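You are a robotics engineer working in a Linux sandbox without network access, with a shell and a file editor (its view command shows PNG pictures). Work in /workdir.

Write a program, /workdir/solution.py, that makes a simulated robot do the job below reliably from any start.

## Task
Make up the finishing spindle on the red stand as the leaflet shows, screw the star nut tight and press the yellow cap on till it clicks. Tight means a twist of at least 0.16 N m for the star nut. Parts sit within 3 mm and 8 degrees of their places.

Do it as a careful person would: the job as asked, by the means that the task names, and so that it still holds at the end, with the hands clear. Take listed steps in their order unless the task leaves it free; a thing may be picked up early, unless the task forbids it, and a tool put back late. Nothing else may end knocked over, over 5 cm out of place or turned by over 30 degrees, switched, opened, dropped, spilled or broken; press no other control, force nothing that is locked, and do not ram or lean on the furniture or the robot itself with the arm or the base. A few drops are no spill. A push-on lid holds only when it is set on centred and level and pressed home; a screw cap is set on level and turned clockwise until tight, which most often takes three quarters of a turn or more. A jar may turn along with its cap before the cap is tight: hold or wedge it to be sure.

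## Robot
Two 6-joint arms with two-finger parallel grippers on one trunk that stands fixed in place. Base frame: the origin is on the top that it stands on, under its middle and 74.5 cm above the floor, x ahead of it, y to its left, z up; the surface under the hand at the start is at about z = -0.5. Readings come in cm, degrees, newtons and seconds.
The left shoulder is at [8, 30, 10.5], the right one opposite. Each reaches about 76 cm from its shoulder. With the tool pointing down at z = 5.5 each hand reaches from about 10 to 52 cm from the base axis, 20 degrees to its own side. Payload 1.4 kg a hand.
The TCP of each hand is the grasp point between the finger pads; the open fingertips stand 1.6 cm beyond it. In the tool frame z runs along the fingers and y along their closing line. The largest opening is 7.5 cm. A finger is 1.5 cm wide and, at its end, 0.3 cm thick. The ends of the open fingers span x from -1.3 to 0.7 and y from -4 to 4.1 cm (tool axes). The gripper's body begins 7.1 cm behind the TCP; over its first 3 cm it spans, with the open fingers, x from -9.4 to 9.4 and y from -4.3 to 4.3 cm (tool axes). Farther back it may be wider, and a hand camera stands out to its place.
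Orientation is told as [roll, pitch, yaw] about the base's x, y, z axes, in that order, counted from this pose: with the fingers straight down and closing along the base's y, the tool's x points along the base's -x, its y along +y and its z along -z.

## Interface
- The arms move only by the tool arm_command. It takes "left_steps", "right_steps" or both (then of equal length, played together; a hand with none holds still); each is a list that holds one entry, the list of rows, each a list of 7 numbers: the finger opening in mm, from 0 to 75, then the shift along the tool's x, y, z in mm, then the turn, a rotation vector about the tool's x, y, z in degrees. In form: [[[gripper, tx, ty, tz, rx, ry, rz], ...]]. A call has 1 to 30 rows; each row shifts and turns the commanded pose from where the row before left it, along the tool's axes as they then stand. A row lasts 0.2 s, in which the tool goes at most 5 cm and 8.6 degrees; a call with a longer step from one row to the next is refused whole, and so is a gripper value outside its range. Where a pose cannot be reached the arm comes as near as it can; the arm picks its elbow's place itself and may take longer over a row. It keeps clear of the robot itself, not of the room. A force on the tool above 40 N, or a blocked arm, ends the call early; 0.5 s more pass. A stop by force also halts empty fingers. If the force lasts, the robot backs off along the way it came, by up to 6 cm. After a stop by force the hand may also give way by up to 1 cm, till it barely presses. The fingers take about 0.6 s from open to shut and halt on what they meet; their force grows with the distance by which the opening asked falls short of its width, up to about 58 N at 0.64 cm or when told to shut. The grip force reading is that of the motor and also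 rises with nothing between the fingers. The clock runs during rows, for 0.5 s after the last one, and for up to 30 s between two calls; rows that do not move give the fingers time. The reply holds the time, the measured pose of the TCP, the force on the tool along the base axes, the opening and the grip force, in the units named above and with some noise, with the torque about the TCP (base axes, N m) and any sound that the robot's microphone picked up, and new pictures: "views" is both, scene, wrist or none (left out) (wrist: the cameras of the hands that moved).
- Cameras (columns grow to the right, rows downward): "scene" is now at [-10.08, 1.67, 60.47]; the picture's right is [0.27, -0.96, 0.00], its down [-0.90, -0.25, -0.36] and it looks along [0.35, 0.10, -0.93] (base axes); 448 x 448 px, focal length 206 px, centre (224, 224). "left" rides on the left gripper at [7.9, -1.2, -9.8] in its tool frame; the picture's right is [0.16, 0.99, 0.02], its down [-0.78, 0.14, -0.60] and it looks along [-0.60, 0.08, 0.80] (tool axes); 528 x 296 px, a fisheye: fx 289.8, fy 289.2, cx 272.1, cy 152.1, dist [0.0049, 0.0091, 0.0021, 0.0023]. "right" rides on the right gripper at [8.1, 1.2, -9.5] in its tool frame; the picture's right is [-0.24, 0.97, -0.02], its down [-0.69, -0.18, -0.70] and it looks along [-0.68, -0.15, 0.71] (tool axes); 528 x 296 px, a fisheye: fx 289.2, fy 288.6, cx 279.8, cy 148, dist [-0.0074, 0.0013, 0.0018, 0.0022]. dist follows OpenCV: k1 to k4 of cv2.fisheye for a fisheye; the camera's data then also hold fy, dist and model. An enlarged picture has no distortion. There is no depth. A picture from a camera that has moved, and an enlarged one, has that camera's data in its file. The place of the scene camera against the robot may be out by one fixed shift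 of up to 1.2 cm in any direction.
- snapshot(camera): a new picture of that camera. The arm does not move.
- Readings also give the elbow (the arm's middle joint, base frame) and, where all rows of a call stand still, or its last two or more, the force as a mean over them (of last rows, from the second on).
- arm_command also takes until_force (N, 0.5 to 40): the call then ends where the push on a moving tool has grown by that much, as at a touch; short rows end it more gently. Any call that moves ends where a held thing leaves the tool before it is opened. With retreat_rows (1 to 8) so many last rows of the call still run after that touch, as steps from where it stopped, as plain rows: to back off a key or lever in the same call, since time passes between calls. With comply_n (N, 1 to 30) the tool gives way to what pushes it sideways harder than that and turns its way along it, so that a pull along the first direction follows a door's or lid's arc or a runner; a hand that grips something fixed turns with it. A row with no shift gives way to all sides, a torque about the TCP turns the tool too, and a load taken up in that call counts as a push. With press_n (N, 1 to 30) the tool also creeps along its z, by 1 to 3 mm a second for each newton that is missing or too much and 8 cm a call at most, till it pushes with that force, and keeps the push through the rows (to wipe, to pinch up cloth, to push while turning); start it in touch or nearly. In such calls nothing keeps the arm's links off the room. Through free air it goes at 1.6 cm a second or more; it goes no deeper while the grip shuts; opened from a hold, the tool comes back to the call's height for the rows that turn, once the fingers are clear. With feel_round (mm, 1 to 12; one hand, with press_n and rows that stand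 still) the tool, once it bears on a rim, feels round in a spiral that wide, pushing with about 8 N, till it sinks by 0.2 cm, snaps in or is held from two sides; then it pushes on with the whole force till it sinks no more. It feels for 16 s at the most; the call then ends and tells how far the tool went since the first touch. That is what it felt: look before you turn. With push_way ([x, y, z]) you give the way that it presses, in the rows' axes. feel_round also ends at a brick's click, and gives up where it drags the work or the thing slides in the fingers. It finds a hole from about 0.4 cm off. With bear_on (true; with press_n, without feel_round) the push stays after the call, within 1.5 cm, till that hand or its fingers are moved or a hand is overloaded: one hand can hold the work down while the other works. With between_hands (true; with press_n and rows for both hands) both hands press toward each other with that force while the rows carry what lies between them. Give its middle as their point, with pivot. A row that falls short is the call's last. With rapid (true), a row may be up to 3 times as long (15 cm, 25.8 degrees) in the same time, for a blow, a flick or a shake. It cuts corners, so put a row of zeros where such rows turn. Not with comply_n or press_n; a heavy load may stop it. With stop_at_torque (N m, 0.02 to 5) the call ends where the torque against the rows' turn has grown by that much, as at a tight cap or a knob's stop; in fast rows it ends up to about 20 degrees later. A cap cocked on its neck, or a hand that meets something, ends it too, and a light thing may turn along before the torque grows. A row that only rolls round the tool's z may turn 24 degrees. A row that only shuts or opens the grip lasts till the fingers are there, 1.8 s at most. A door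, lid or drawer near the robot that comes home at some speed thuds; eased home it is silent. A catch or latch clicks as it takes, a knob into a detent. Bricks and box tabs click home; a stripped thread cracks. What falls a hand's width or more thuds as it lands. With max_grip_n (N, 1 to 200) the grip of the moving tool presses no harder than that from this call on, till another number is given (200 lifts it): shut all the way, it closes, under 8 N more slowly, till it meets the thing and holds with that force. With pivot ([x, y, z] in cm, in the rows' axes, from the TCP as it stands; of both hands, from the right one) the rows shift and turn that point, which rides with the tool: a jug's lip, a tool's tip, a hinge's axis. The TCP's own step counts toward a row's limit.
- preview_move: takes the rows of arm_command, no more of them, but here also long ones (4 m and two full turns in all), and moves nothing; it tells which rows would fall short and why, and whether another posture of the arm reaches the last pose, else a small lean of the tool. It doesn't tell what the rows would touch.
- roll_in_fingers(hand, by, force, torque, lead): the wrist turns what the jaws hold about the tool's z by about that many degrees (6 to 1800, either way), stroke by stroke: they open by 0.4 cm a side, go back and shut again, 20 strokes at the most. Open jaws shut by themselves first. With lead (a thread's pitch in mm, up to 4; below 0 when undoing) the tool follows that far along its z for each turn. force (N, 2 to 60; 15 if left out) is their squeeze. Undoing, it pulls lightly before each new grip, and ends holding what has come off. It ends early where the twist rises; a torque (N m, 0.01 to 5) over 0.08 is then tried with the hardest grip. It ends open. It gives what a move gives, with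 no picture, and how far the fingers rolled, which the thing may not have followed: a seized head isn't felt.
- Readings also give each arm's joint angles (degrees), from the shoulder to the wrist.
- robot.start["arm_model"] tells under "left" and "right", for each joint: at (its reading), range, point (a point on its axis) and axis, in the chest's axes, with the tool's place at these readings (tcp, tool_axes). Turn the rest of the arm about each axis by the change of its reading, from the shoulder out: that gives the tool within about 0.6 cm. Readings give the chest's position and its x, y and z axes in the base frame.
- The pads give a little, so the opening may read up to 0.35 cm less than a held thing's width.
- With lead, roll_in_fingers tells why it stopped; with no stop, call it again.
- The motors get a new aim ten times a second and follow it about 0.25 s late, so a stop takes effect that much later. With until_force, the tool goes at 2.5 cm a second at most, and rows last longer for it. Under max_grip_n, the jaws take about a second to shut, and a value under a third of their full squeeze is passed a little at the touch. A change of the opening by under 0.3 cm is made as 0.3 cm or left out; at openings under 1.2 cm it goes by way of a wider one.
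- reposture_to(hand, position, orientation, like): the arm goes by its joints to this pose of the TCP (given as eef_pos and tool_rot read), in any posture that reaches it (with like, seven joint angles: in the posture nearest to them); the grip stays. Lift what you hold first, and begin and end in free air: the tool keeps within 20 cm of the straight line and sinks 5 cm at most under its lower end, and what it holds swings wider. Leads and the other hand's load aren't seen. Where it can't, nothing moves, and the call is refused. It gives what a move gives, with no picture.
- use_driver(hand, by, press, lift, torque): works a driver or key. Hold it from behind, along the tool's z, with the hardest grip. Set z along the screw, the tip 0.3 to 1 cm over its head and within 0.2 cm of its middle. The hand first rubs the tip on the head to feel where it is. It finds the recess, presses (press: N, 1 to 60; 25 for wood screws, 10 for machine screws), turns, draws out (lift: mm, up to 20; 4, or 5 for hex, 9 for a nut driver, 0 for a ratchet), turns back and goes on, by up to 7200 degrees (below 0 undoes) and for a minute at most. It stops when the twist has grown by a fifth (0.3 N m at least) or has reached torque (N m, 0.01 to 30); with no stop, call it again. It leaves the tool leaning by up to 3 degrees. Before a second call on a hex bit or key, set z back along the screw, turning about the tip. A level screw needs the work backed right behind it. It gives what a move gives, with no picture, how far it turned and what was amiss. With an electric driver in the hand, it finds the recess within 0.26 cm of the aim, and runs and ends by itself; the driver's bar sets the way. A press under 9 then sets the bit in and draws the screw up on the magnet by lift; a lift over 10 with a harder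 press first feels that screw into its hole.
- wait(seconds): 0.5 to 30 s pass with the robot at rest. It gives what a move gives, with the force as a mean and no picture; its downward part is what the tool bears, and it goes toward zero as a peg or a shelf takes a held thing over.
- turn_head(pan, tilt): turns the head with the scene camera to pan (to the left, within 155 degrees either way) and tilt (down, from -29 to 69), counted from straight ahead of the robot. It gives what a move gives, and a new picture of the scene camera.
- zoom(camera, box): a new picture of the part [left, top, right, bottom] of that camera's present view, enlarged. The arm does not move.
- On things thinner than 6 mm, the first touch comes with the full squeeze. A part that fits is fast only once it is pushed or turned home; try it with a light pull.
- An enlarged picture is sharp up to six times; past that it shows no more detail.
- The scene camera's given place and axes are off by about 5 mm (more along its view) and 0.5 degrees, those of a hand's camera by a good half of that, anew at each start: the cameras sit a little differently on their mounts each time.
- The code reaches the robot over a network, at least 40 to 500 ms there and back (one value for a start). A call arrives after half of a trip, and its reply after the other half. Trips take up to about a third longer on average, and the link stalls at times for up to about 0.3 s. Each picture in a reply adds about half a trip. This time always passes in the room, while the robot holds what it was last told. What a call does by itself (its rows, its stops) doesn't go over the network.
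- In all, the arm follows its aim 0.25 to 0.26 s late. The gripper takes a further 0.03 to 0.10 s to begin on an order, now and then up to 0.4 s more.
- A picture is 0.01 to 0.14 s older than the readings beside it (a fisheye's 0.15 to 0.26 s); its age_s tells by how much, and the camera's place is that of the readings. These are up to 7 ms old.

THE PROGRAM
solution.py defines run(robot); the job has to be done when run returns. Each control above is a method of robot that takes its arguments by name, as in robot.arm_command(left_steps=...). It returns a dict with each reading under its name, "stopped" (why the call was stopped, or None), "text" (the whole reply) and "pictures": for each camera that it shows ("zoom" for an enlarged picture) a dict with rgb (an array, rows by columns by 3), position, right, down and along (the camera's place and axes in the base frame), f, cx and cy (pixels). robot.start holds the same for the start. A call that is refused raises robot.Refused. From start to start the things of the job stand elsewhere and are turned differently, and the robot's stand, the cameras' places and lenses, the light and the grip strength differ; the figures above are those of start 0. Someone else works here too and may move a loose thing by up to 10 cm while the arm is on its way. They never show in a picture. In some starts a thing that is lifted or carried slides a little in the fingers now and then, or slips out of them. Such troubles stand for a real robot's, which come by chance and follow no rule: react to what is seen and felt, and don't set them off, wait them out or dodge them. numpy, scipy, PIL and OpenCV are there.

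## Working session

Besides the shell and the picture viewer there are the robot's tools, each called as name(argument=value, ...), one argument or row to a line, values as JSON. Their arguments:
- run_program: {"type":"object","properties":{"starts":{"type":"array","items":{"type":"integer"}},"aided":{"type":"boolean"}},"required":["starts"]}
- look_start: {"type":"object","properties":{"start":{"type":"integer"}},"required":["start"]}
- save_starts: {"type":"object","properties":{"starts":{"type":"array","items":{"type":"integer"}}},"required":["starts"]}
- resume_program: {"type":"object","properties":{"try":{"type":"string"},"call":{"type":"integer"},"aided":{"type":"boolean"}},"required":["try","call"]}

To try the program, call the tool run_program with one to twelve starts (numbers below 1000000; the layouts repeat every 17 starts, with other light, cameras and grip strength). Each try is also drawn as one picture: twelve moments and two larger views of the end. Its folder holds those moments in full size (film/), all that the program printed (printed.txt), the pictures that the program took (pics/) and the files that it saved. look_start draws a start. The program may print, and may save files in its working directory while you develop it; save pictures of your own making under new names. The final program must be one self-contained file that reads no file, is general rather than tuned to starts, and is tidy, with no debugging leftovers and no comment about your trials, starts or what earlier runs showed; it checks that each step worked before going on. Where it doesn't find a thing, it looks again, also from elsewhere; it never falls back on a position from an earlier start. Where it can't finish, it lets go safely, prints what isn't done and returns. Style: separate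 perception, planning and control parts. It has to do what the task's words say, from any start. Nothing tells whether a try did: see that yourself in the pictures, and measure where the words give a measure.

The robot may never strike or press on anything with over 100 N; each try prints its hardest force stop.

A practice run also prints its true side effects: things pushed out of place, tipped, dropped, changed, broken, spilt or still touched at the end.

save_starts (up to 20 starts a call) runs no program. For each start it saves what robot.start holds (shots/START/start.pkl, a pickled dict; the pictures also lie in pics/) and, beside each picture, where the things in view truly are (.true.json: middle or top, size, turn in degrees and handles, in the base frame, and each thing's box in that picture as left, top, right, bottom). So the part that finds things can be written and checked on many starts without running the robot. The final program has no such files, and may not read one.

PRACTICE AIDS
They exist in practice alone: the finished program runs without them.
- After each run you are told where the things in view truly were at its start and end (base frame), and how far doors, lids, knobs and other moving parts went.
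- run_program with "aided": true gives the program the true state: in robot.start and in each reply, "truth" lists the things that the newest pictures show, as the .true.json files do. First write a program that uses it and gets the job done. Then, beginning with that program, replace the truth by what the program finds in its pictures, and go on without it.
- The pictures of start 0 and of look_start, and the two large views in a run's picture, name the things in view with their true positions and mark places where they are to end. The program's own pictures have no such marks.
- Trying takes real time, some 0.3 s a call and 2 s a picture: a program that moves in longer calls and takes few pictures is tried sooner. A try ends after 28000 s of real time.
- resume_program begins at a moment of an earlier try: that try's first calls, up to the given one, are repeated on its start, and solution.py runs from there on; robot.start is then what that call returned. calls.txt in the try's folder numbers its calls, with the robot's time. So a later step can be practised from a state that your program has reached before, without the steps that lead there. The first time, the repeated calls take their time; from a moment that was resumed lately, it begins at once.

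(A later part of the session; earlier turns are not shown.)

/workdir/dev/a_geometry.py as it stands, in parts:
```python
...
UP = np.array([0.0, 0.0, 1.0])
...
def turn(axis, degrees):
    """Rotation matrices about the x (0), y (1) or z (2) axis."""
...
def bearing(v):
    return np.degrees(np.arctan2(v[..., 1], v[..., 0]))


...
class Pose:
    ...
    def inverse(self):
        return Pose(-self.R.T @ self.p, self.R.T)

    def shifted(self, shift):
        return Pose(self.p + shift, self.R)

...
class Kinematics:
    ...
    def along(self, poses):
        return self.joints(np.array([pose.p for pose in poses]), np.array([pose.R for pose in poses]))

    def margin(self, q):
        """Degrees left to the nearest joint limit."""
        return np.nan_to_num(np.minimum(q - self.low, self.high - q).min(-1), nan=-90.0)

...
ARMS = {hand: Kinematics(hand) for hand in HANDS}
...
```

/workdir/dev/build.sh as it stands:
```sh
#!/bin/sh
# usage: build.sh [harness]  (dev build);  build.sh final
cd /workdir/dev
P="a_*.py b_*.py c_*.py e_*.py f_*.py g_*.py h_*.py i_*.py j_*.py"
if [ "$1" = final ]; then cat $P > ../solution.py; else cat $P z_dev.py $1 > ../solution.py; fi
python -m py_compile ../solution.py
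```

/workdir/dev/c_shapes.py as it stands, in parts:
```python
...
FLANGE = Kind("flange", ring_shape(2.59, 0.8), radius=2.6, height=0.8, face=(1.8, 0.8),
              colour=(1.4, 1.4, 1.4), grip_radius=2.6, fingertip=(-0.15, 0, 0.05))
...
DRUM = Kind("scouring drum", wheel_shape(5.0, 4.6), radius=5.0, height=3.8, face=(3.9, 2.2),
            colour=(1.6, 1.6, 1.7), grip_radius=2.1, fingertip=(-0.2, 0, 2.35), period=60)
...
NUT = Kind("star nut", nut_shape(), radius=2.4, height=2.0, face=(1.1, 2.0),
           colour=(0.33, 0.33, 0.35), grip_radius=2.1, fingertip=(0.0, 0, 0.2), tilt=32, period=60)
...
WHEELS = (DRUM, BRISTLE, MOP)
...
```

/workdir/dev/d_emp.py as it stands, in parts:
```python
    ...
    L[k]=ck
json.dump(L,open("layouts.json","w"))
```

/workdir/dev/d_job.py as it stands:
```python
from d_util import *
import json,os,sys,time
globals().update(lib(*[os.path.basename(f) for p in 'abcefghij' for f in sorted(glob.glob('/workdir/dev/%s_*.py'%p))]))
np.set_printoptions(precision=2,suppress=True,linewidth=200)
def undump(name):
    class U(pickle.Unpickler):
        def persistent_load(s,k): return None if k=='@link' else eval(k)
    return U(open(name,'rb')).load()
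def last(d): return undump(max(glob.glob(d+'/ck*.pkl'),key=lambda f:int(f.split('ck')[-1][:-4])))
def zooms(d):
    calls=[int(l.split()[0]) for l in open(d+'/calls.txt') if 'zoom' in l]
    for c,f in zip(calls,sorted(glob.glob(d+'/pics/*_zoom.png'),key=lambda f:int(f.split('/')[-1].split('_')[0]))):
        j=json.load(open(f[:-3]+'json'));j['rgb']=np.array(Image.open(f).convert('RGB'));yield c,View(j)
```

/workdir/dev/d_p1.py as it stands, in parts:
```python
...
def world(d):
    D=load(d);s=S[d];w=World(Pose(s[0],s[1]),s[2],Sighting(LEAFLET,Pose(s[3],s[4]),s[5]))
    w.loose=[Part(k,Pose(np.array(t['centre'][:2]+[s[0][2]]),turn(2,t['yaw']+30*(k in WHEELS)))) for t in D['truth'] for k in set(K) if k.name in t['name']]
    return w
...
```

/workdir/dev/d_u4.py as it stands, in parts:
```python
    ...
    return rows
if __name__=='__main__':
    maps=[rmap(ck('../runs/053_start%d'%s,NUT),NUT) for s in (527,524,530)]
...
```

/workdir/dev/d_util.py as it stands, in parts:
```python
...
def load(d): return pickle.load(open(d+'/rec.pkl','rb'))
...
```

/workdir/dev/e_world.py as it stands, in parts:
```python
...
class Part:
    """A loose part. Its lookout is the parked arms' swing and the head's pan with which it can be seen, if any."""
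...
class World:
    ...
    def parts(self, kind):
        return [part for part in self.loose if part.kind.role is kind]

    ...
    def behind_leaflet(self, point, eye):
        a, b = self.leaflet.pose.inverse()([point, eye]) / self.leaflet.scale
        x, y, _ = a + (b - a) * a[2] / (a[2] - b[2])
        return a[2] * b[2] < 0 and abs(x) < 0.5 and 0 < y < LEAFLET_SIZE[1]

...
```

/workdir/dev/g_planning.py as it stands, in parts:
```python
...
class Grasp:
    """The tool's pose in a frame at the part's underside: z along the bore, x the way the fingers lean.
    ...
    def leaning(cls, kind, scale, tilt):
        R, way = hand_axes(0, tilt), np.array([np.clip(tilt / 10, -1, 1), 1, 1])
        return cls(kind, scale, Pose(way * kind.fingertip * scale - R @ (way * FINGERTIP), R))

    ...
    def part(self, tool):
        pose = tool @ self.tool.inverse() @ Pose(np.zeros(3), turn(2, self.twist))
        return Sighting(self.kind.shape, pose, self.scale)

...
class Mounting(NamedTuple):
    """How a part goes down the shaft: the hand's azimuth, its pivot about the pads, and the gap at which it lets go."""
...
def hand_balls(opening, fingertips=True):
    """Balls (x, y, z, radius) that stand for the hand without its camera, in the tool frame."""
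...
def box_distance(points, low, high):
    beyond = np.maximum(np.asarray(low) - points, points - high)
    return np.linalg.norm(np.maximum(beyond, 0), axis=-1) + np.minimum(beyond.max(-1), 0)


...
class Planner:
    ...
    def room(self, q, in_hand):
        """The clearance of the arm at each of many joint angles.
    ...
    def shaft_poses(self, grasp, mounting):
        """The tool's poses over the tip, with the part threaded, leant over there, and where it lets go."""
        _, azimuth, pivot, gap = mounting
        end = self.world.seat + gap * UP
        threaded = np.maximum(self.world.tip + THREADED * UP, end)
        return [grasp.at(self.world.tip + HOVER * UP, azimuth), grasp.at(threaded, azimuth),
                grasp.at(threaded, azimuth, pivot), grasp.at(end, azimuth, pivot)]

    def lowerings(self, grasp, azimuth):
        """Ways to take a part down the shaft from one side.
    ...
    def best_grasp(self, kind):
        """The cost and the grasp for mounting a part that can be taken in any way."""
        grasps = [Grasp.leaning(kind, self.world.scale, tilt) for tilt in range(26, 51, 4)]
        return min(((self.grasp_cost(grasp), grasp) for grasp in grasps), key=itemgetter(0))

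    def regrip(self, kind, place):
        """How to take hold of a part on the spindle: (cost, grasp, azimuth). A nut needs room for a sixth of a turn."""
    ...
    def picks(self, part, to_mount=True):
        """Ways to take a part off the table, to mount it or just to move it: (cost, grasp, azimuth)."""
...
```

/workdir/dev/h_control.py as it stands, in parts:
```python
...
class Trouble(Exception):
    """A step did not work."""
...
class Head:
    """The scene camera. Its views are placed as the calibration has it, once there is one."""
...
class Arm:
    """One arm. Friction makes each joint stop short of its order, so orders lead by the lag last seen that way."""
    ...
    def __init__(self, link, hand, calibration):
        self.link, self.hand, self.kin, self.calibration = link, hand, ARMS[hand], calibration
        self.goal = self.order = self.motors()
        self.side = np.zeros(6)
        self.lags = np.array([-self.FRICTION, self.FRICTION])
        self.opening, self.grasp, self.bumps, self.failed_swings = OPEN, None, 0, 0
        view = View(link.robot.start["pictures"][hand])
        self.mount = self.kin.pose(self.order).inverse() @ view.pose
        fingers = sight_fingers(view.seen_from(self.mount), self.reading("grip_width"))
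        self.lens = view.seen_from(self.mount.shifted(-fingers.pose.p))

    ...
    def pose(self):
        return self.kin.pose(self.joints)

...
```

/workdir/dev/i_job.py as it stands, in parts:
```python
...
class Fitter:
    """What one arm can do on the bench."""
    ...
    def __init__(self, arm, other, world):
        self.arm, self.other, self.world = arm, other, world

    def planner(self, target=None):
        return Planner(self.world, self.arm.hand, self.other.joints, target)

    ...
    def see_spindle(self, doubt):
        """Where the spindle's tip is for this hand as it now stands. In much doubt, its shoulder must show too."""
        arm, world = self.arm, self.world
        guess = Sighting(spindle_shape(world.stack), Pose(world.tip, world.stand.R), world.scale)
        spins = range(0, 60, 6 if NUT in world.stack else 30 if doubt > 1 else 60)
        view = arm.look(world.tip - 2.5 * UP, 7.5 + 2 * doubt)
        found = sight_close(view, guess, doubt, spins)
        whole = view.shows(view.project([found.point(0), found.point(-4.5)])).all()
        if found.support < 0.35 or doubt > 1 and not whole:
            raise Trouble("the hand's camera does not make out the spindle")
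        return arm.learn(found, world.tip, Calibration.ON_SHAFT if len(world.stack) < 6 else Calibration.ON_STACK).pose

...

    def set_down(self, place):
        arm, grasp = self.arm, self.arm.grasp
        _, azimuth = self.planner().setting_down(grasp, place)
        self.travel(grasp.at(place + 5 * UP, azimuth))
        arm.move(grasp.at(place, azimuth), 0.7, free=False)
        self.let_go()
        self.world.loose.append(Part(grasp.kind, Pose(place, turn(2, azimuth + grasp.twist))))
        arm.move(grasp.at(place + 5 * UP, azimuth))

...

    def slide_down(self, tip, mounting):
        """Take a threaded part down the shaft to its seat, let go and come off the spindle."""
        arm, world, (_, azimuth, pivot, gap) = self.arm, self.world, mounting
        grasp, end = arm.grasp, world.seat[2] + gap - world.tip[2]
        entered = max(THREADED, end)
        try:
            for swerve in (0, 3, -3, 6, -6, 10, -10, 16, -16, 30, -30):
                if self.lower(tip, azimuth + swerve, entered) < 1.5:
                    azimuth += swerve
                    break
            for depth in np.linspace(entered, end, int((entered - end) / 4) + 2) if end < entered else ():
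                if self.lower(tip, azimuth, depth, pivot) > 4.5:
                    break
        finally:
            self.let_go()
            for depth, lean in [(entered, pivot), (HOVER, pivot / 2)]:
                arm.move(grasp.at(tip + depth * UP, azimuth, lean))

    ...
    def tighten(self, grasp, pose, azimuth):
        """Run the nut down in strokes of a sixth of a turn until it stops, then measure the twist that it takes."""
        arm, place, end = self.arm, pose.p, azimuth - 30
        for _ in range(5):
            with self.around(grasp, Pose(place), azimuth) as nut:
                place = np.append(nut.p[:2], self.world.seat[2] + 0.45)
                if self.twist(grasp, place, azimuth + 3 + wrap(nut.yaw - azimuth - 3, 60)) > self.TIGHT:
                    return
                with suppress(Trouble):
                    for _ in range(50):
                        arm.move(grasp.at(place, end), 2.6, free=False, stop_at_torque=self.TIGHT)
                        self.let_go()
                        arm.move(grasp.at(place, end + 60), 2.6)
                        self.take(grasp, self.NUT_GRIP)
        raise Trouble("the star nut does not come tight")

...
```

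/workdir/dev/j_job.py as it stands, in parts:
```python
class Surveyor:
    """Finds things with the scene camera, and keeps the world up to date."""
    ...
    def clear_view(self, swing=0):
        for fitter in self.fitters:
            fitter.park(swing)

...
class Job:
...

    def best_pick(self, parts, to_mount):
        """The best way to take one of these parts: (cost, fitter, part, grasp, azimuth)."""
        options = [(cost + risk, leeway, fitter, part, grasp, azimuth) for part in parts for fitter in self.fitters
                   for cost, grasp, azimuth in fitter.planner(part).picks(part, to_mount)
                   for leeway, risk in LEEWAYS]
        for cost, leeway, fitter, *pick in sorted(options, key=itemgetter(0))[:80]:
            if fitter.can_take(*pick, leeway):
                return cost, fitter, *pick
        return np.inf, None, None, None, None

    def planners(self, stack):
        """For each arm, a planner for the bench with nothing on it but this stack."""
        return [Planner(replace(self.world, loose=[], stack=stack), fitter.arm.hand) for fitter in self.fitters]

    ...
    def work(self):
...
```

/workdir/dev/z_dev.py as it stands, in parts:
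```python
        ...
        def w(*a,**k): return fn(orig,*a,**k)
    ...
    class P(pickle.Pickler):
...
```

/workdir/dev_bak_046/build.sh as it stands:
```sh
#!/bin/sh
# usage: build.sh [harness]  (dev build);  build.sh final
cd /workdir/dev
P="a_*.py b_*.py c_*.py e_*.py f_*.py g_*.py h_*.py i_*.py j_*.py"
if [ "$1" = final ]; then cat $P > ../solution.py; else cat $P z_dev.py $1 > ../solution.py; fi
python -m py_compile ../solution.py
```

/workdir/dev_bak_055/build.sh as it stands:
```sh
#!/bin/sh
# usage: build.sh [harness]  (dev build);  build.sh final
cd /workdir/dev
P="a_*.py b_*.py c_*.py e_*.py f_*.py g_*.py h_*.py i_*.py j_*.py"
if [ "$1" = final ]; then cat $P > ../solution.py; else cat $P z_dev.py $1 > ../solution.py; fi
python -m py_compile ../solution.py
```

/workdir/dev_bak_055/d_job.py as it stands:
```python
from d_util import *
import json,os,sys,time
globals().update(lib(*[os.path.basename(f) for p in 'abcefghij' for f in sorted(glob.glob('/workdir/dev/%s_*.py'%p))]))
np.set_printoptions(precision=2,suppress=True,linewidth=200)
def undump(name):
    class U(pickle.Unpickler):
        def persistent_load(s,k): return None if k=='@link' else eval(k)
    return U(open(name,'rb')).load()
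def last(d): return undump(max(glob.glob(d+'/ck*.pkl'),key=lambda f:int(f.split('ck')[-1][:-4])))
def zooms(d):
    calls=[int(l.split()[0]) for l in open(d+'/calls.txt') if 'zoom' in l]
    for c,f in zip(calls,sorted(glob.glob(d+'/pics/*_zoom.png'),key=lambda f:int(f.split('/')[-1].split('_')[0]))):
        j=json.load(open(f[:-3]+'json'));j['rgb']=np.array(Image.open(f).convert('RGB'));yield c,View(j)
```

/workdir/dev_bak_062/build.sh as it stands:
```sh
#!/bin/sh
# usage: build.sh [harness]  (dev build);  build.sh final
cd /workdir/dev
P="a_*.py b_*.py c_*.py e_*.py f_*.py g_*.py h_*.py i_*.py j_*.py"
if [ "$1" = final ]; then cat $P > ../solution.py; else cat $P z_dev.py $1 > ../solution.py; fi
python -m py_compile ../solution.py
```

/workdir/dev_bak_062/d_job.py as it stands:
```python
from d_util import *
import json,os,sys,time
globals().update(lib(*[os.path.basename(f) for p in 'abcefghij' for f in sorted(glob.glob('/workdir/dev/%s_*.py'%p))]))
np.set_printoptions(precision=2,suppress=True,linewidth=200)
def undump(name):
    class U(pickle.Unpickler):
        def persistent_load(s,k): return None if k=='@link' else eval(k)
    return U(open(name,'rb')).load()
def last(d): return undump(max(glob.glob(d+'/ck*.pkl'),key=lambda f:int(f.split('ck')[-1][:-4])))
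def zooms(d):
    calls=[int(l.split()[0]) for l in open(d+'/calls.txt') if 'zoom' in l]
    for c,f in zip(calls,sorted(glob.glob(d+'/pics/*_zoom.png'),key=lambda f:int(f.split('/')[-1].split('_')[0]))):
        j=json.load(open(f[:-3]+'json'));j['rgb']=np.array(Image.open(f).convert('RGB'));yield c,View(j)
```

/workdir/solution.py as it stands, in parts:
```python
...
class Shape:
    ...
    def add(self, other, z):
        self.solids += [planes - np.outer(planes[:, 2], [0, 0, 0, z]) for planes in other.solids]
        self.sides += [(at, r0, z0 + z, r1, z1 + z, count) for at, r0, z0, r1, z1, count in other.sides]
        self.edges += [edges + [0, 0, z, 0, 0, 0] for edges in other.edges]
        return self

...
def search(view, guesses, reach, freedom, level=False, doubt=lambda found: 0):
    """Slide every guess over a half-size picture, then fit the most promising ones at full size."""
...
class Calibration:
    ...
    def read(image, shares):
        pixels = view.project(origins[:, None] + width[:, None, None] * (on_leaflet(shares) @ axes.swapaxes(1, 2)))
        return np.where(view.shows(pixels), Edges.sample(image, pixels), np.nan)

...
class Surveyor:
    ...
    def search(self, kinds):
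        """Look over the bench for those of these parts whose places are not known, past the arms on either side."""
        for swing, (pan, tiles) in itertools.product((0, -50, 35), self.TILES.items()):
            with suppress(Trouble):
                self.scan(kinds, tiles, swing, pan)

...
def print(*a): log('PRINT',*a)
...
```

```bash
cd /workdir/dev && sed -n '/def lib/,/return/p' d_util.py; cat > d_dry.py <<'EOF'
"""kinematic dry run on made-up layouts: python d_dry.py first last [v]"""
from d_job import *
import builtins,copy,traceback;P=builtins.print
G=Job.__init__.__globals__
JOBS=[undump(f) for f in json.load(open('layouts.json')).values()]
V=len(sys.argv)>3
def mirror(p,m): return p*[1,m,1]
def make(seed):
    r=np.random.default_rng(seed);j=undump(list(json.load(open('layouts.json')).values())[1]);w=j.world
    w.stand=Pose(np.array([r.uniform(19,32),r.uniform(-23,23),-0.3]),turn(2,r.uniform(-10,10)+90*(r.random()<0.15)));w.scale=r.uniform(.92,1.02)
    s=JOBS[r.integers(len(JOBS))].world;m=r.choice([-1,1]);rel=s.leaflet.pose.p-s.stand.p;M=np.diag([1,m,1])
    if abs(rel[1])>15: m=-np.sign(rel[1]*w.stand.p[1]);M=np.diag([1,m,1])
    w.leaflet=replace(s.leaflet,pose=Pose(w.stand.p+mirror(rel,m)+[*r.normal(0,1.5,2),0],M@s.leaflet.pose.R@np.diag([m,1,1])))
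    w.loose=[];w.stack=[];w.last_place=None
    edge=w.leaflet.pose(np.linspace([-.5,0,0],[.5,0,0],40)*w.leaflet.scale)
    for k in sorted(j.order,key=lambda k:-k.radius):
        pool=[p.pose.p for J in JOBS for p in J.world.loose if (p.kind in WHEELS)==(k in WHEELS)]
        while True:
            p=mirror(pool[r.integers(len(pool))],r.choice([-1,1]))+[*r.normal(0,3,2),0];p[2]=w.table;R=k.radius*w.scale
            if any(np.linalg.norm(p-o.pose.p)<R+o.kind.radius*w.scale+1.5 for o in w.loose): continue
            if box_distance(w.stand.inverse()(p),[-6.5*w.scale,-6.5*w.scale,-1],[6.5*w.scale,6.5*w.scale,1])<R+1.2: continue
            if np.linalg.norm((edge-p)[:,:2],axis=1).min()<R+3 or w.behind_leaflet(p+UP,w.tip) or w.behind_leaflet(p+UP,np.array([-10,0,60.])): continue
            if any(box_distance(p-kin.base,[-5,-10,-5],[5,10,5])<R+2 for kin in ARMS.values()) or np.linalg.norm(p)<R+7: continue
            if min(np.linalg.norm(p-kin.base) for kin in ARMS.values())>64: continue
            break
        w.loose.append(Part(k,Pose(p,turn(2,r.uniform(0,360)))))
    c=j.surveyor.calibration;c.values[5:]=0
    for f in j.fitters:
        a=f.arm;a.goal=a.order=np.array(Fitter.PARKED,float)*[a.kin.side,1,1,1,1,1];a.lags=0*a.lags;a.width=7.5;a.grasp=None;a.failed_swings=0;a.link=LINK
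    j.fitters=j.surveyor.fitters=[f for f in j.fitters if not w.behind_leaflet(np.array([39.8,29.1*f.arm.kin.side,12]),w.tip)]
    return j
class L:
    def heard_click(s): return True
LINK=L();S={}
Arm.FRICTION=Arm.BACKLASH=np.zeros(6)
Arm.motors=lambda s:s.order.copy()
def send(s,orders,**k):
    o=np.clip(orders,s.kin.low,s.kin.high);s.order=o[-1]
    if k.get('stop_at_torque'):
        S['n']=S.get('n',0)+1
        if S['n']%2==0: S['tight']=1;raise Trouble('torque')
Arm.send=send
def rest(s): s.goal=s.order.copy();s.side=np.zeros(6);return True
Arm.rest=rest
Arm.can_follow=lambda s,p:bool(np.isfinite(p).all() and (s.kin.margin(p)>-1).all())
Arm.reading=lambda s,n:s.width if n=='grip_width' else [0,0,S.get('tight',0)*bool(s.grasp)]
def grip(s,o,force=200): s.opening=o;s.width=o or S['w'];return s.width
Arm.grip=grip
Arm.press=lambda s,p,f:None
Arm.look=lambda s,*a:None
def wrapf(c,n):
    o=getattr(c,n)
    def d(fn): setattr(c,n,lambda *a,**k:fn(o,*a,**k))
    return d
@wrapf(Fitter,'take')
def _(o,s,g,f): S['w']=g.width;o(s,g,f)
@wrapf(Fitter,'slide_down')
def _(o,s,t,m): S['on']=1;S['log'].append('g%.0f'%m.gap*(m.gap>5.5));o(s,t,m)
@wrapf(Job,'best_pick')
def _(o,s,p,m):
    r=o(s,p,m)
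    if p: S['log'].append(('' if m else 'mv')+(r[1].arm.hand[0].upper()+'%.0f'%r[0] if r[1] else 'NONE'))
    if V and p: P('best_pick',p[0].kind.name,[x.pose.p for x in p],m,r[0],r[1] and (r[1].arm.hand,r[3].tilt,r[4]))
    return r
@wrapf(Job,'fit')
def _(o,s,k): S['on']=0;S['log'].append('|'+k.name[:3]);o(s,k)
@wrapf(Fitter,'set_down')
def _(o,s,p): S['log'].append('sd');V and P('set_down',p);o(s,p)
Fitter.see_spindle=lambda s,d:Pose(s.world.tip,s.world.stand.R)
Fitter.see_part=lambda s,part,pose,d:pose
Fitter.see_held=lambda s:s.arm.grasp
G['sight_close']=lambda v,g,*a:replace(g,support=1)
G['Edges']=lambda v:None
G['clutter']=lambda e,p,r,g:0 if all(box_distance(p-k.base,[-5,-10,-5],[5,10,5])>r for k in ARMS.values()) and p[0]<55 else 9
G['print']=lambda t:(S['log'].append('['+t[9:]+']'),V and traceback.print_exc(limit=-3))
Head.look=lambda *a:None
Surveyor.search=lambda *a:None
def locate(s,k):
    s.clear_view()
    if not s.world.parts(k): raise Trouble('lost '+k.name)
    return s.world.parts(k)
Surveyor.locate=locate
def pos(s,k): s.clear_view();return Pose(s.world.seat+UP*(k is NUT and not S.get('tight')),turn(2,17)) if S['on'] else None
Surveyor.pose_on_spindle=pos
if __name__=='__main__':
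  for seed in ([int(x) for x in sys.argv[2].split(',')] if sys.argv[1]=='-' else range(int(sys.argv[1]),int(sys.argv[2]))):
    j=make(seed);S.clear();S['log']=[];w=j.world;t=time.time()
    if V: P(w.stand.p,w.stand.yaw,w.leaflet.pose.p,w.leaflet.pose.yaw,[(p.kind.name,p.pose.p[:2].round(1)) for p in w.loose])
    try: j.work();res='DONE'
    except Trouble as e: res='FAIL '+str(e).split(';')[0]
    P(seed,w.stand.p[:2].round(),'%.0f'%w.stand.yaw,len(j.fitters),*[x for x in S['log'] if x],res,'%.0fs'%(time.time()-t),flush=True)
EOF
export OMP_NUM_THREADS=1; timeout 500 python d_dry.py 0 3 2>&1 | cut -c1-300
```

```text
def lib(*names):
    import sys,types
    m=types.ModuleType('sol');sys.modules['sol']=m
    exec(compile(''.join(open('/workdir/dev/'+n).read() for n in names),'sol','exec'),m.__dict__)
    return {k:v for k,v in m.__dict__.items() if not k.startswith('__')}
Traceback (most recent call last):
  File "/workdir/dev/d_dry.py", line 89, in <module>
    try: j.work();res='DONE'
         ~~~~~~^^
  File "sol", line 2242, in work
  File "/workdir/dev/d_dry.py", line 53, in <lambda>
    def d(fn): setattr(c,n,lambda *a,**k:fn(o,*a,**k))
                                         ~~^^^^^^^^^^
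  File "/workdir/dev/d_dry.py", line 66, in _
    def _(o,s,k): S['on']=0;S['log'].append('|'+k.name[:3]);o(s,k)
                                                            ~^^^^^
  File "sol", line 2225, in fit
  File "/workdir/dev/d_dry.py", line 53, in <lambda>
    def d(fn): setattr(c,n,lambda *a,**k:fn(o,*a,**k))
                                         ~~^^^^^^^^^^
  File "/workdir/dev/d_dry.py", line 58, in _
    def _(o,s,t,m): S['on']=1;S['log'].append('g%.0f'%m.gap*(m.gap>5.5));o(s,t,m)
                                              ~~~~~~~~~~~~~^^~~~~~~~~~~
TypeError: can't multiply sequence by non-int of type 'numpy.bool'
```

```bash
cd /workdir/dev && sed -i "s/\*(m.gap>5.5)/*int(m.gap>5.5)/" d_dry.py; export OMP_NUM_THREADS=1; (timeout 560 python d_dry.py 0 100 > ../dry0.txt 2>&1 &) ; timeout 560 python d_dry.py 100 200 > ../dry1.txt 2>&1; cat ../dry?.txt | wc -l; head -2 ../dry0.txt | cut -c1-300;  cat ../dry?.txt | grep "\[[a-z]\|FAIL\|Error" | cut -c1-330 | head -20
```

```text
42
0 [ 27. -11.] 81 2 |fla L6 |sco R5 |sho L3 |bri L5 |lon R2 |cal R2 |fla R0 |sta L1 |thr L3 DONE 23s
1 [26. 21.] -7 2 mvR1 sd |fla L12 |sco L12 |sho L10 |bri L6 |lon L3 |cal L3 |fla L2 |sta L1 |thr L2 DONE 27s
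103 [ 23. -13.] -6 2 mvNONE |fla L9 |sco R10 |sho L5 |bri L3 |lon R6 |cal L1 |fla NONE mvNONE [the flange is out of reach.] NONE mvNONE [the flange is out of reach.] NONE mvNONE [the flange is out of reach.] NONE mvNONE [the flange is out of reach.] NONE mvNONE [the flange is out of reach.] NONE mvNONE [the flange is out of reac
```

```bash
cd /workdir/dev && export OMP_NUM_THREADS=1; python d_dry.py - 103 v 2>&1 | head -2 | cut -c1-700; (python d_dry.py 200 320 > ../dry2.txt 2>&1 &) ; python d_dry.py 400 520 > ../dry3.txt 2>&1; sleep 60
```

```text
Traceback (most recent call last):
  File "sol", line 2192, in recovering
Still running in the background as job /tmp/bash_jobs.1000/2f961fbf8d75 (pid 15743).
```

```bash
cd /workdir; sleep 560; cat dry[23].txt | wc -l; cat dry[23].txt | grep "\[[a-z]\|FAIL\|Error" | sed -E 's/( NONE mvNONE \[[a-z .]*\])+/ NONE../' | cut -c1-300 | head -20
```

```text
189
488 [ 19. -22.] 8 2 mvR0 sd |fla L36 mvL0 sd L36 |sco NONE mvL0 sd NONE mvL0 sd NONE mvL0 sd NONE mvL0 sd [the scouring drum is out of reach.] NONE mvL1 sd NONE mvL0 sd NONE mvL0 sd NONE mvL0 sd [the scouring drum is out of reach.] NONE mvL1 sd NONE mvL0 sd NONE mvL0 sd NONE mvL0 sd [the scouring dr
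```

```bash
cd /workdir/dev && export OMP_NUM_THREADS=1; python d_dry.py - 103 v 2>/dev/null | head -1 | sed 's/array//g; s/  */ /g' | cut -c1-600; cat > d_dry2.py <<'EOF'
from d_dry import *
j=make(488);w=j.world;P(w.stand.p,w.stand.yaw,w.scale)
for x,y in [(19,-22),(19,-19),(19,-16),(21,-22),(23,-23),(22,-26),(25,-28),(17,-10),(35,0),(40,-20)]:
  out=[]
  for yaw in (0,8,20,30,45,52):
    d=np.array([x,y,w.table])-w.stand.p;w.stand=Pose(w.stand.p+d,turn(2,yaw));w.leaflet.pose=w.leaflet.pose.shifted(d)
    out.append('/'.join('%.0f'%p.best_grasp(DRUM)[0] for p in j.planners([FLANGE])))
  P(x,y,'drum L/R',*out,'| flange','/'.join('%.0f'%p.best_grasp(FLANGE)[0] for p in j.planners([])),'nut','/'.join('%.0f'%p.regrip(NUT,p.world.seat)[0] for p in j.planners(j.order[:7])))
EOF
python d_dry2.py
```

```text
[ 23.06 -12.68 -0.3 ] -6.359805438113896 [ 43.31 -20.37 -0.3 ] -79.32235646968704 [('bristle wheel', ([34.1, 49.1])), ('calico mop', ([32. , 13.2])), ('scouring drum', ([ 28.6, -30.8])), ('flange', ([21.3, 26.4])), ('flange', ([45.7, 3.2])), ('star nut', ([31.5, -0.7])), ('short spacer', ([ 36.2, -12.5])), ('long spacer', ([ 32. , -20.8])), ('thread cap', ([27.9, 3.6]))]
[ 19.17 -22.26  -0.3 ] 7.974432251341307 0.9537876168602176
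19 -22 drum L/R 7/inf 17/inf 17/41 7/50 6/55 6/inf | flange 7/inf nut 7/26
19 -19 drum L/R 5/45 6/inf 6/36 5/36 4/46 4/43 | flange 6/inf nut 5/12
19 -16 drum L/R 4/36 4/35 5/22 4/18 3/34 3/36 | flange 5/18 nut 3/5
21 -22 drum L/R 8/inf 22/36 inf/38 9/45 6/44 6/46 | flange 7/inf nut 7/12
23 -23 drum L/R inf/21 inf/31 inf/36 inf/38 21/38 22/30 | flange 8/23 nut 9/7
22 -26 drum L/R inf/37 inf/41 inf/48 inf/46 inf/inf inf/40 | flange inf/inf nut 13/15
25 -28 drum L/R inf/32 inf/35 inf/36 inf/35 inf/16 inf/29 | flange inf/17 nut 19/5
17 -10 drum L/R 4/11 6/12 4/7 3/9 2/12 2/11 | flange 5/10 nut 1/3
35 0 drum L/R 3/3 2/4 2/4 3/3 4/2 4/2 | flange 5/5 nut 1/1
40 -20 drum L/R inf/3 inf/3 inf/2 inf/3 inf/4 inf/4 | flange inf/5 nut 18/1
```

```bash
cd /workdir/dev && export OMP_NUM_THREADS=1; cat > d_dry2.py <<'EOF'
from d_dry import *
j=make(488);w=j.world
w.stand=Pose(np.array([23,-23,w.table]),turn(2,8))
p=j.planners([FLANGE])[0];rad=bearing(w.tip-p.kin.base)
for tilt in (26,34,42,50):
  g=Grasp.leaning(DRUM,w.scale,tilt)
  for da in (-30,0,30):
    poses=p.shaft_poses(g,Mounting(0,rad+da,62-tilt,4));q=p.kin.along(poses)
    P(tilt,da,'margin',p.kin.margin(q).round(),'room',p.room(q,hand_balls(g.opening,False)).round(1),'%.0f'%min(p.lowerings(g,rad+da)).cost)
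j=make(103);w=j.world;part=w.parts(FLANGE)[1];P(part.pose.p,w.leaflet.pose.inverse()(part.pose.p),w.leaflet.scale)
w.loose=[part]
for n in (0,6):
  w.stack=j.order[:n]
  for f in j.fitters:
    o=sorted(f.planner(part).picks(part,False),key=itemgetter(0))
    P(n,f.arm.hand,[(round(c),round(g.tilt),round(a)) for c,g,a in o[:4]])
EOF
python d_dry2.py; cat ../dry[23].txt | wc -l;  cat ../dry[23].txt | grep -c "\[[a-z]\|FAIL\|Error"
```

```text
26 -30 margin [-90. -90.  54.  54.] room [-9.  -9.   2.5  1.6] inf
26 0 margin [-90. -90.  70.  73.] room [-9.  -9.   2.5  1.6] inf
26 30 margin [-90. -90.  54.  54.] room [-9.  -9.   2.5  1.6] inf
34 -30 margin [-90. -90.  54.  54.] room [-9.  -9.   2.5  1.6] inf
34 0 margin [-90. -90.  70.  73.] room [-9.  -9.   2.5  1.6] inf
34 30 margin [-90. -90.  54.  54.] room [-9.  -9.   2.5  1.6] inf
42 -30 margin [-90. -90.  54.  54.] room [-9.  -9.   2.5  1.7] inf
42 0 margin [-90.  26.  71.  72.] room [-9.   2.4  2.5  1.7] inf
42 30 margin [-90. -90.  54.  54.] room [-9.  -9.   2.5  1.7] inf
50 -30 margin [-90.  36.  54.  54.] room [-9.   2.4  2.6  1.8] inf
50 0 margin [ 6. 49. 71. 72.] room [7.7 2.4 2.6 1.8] 17
50 30 margin [-90.  36.  54.  54.] room [-9.   2.4  2.6  1.8] inf
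[45.69  3.17 -0.3 ] [-22.69   3.8   -5.54] 40.513173994495105
0 left []
0 right []
6 left []
6 right []
229
2
```

```bash
cd /workdir && sleep 150; cat dry[23].txt | wc -l; cat dry[23].txt | grep "\[[a-z]\|FAIL\|Error" | grep -v ^488 | sed -E 's/( NONE mvNONE \[[a-z .]*\])+/ NONE../' | cut -c1-260; cd dev; for s in $(cat ../dry[23].txt | grep "\[[a-z]\|FAIL\|Error" | cut -d' ' -f1); do timeout 200 python -u d_dry.py - $s v 2>/dev/null | head -1 | sed 's/array//g; s/  */ /g' | cut -c1-600; done
```

```text
239
504 [ 19. -22.] 2 2 mvL1 sd |fla NONE mvL0 sd NONE mvL0 sd NONE mvL0 sd NONE mvL0 sd [the flange is out of reach.] NONE mvR0 sd NONE mvR0 sd NONE mvR0 sd NONE mvR0 sd [the flange is out of reach.] NONE mvL1 sd NONE mvL1 sd NONE mvL1 sd NONE mvL1 sd [the flange
[ 19.17 -22.26 -0.3 ] 7.974432251341307 [ 43.84 -16.92 -0.3 ] -96.25410210247436 [('bristle wheel', ([ 49.3, -50.6])), ('calico mop', ([15.3, 11.5])), ('scouring drum', ([32.4, 50.2])), ('flange', ([15.1, 1.7])), ('flange', ([24.9, 8. ])), ('star nut', ([ 33.6, -16. ])), ('short spacer', ([ 30.6, -10.7])), ('long spacer', ([ 10.3, -56.5])), ('thread cap', ([32.5, 8.1]))]
[ 19.17 -21.9 -0.3 ] 1.8761040805221576 [ 40.87 -27.85 -0.3 ] -83.74589789752565 [('bristle wheel', ([33.5, 33.1])), ('calico mop', ([48.7, 35.6])), ('scouring drum', ([ -5. , -11.9])), ('flange', ([37.6, 0.9])), ('flange', ([-1. , 10.3])), ('star nut', ([22.6, 43.4])), ('short spacer', ([42.7, 21. ])), ('long spacer', ([32.1, 12.2])), ('thread cap', ([30.4, 20.7]))]
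```

```bash
cd /workdir && cat dry?.txt | grep -c DONE; cat dry?.txt | wc -l; dev/build.sh final && cp solution.py dev/final_v4.txt && python - <<'EOF'
import ast,re,collections
src=open('/workdir/solution.py').read();t=ast.parse(src)
words=collections.Counter(re.findall(r'[A-Za-z_]\w*',src))
names=set()
for n in ast.walk(t):
    if isinstance(n,(ast.FunctionDef,ast.ClassDef)): names.add(n.name)
    elif isinstance(n,ast.Name) and isinstance(n.ctx,ast.Store): names.add(n.id)
    elif isinstance(n,ast.Attribute) and isinstance(n.ctx,ast.Store): names.add(n.attr)
    elif isinstance(n,ast.alias): names.add(n.asname or n.name)
print('used once:',[n for n in names if words[n]<2])
for f in ast.walk(t):
    if isinstance(f,ast.FunctionDef):
        loads={n.id for n in ast.walk(f) if isinstance(n,ast.Name) and isinstance(n.ctx,ast.Load)}
        st={n.id for n in ast.walk(f) if isinstance(n,ast.Name) and isinstance(n.ctx,ast.Store)}|{a.arg for a in f.args.args}
        u=st-loads-{'_','self'}
        if u: print('unused in',f.name,u)
print('long lines',[i+1 for i,l in enumerate(src.splitlines()) if len(l)>120],len(src.splitlines()))
print([l.strip() for l in src.splitlines() if re.search(r'truth|pickle|open\(|imwrite|TODO|debug|trial|\bruns?\b|print\(',l)])
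EOF
head -32 solution.py
```

```text
279
282
used once: ['__matmul__', '__call__', 'run']
long lines [] 2254
['print(f"Setback: {trouble}.")', 'def run(robot):', 'print(f"The spindle is not made up: {trouble}.")', 'print("The spindle is made up: the star nut is tight and the cap has clicked.")']
"""Makes up the finishing spindle as its leaflet shows, screws the star nut tight and presses the cap on.

Perception fits outline models of the stand, the leaflet and the parts to the edges in the pictures.
Planning chooses arms, grasps and ways among the things that were seen.
Control moves the soft arms, allowing for their friction and sag.
The job fetches and fits one part after the other, and looks at the result of each step before the next.
"""

import copy
import itertools
from contextlib import contextmanager, suppress
from dataclasses import dataclass, field, replace
from operator import itemgetter
from typing import NamedTuple

import cv2
import numpy as np
from scipy import ndimage
from scipy.sparse.csgraph import shortest_path
from scipy.spatial import ConvexHull
from scipy.spatial.transform import Rotation

# ======================================================================================
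# Geometry (cm and degrees, base frame)
# ======================================================================================

UP = np.array([0.0, 0.0, 1.0])
TOOL_DOWN = np.diag([-1.0, 1.0, -1.0])
HANDS = ("left", "right")


def unit(v):
```

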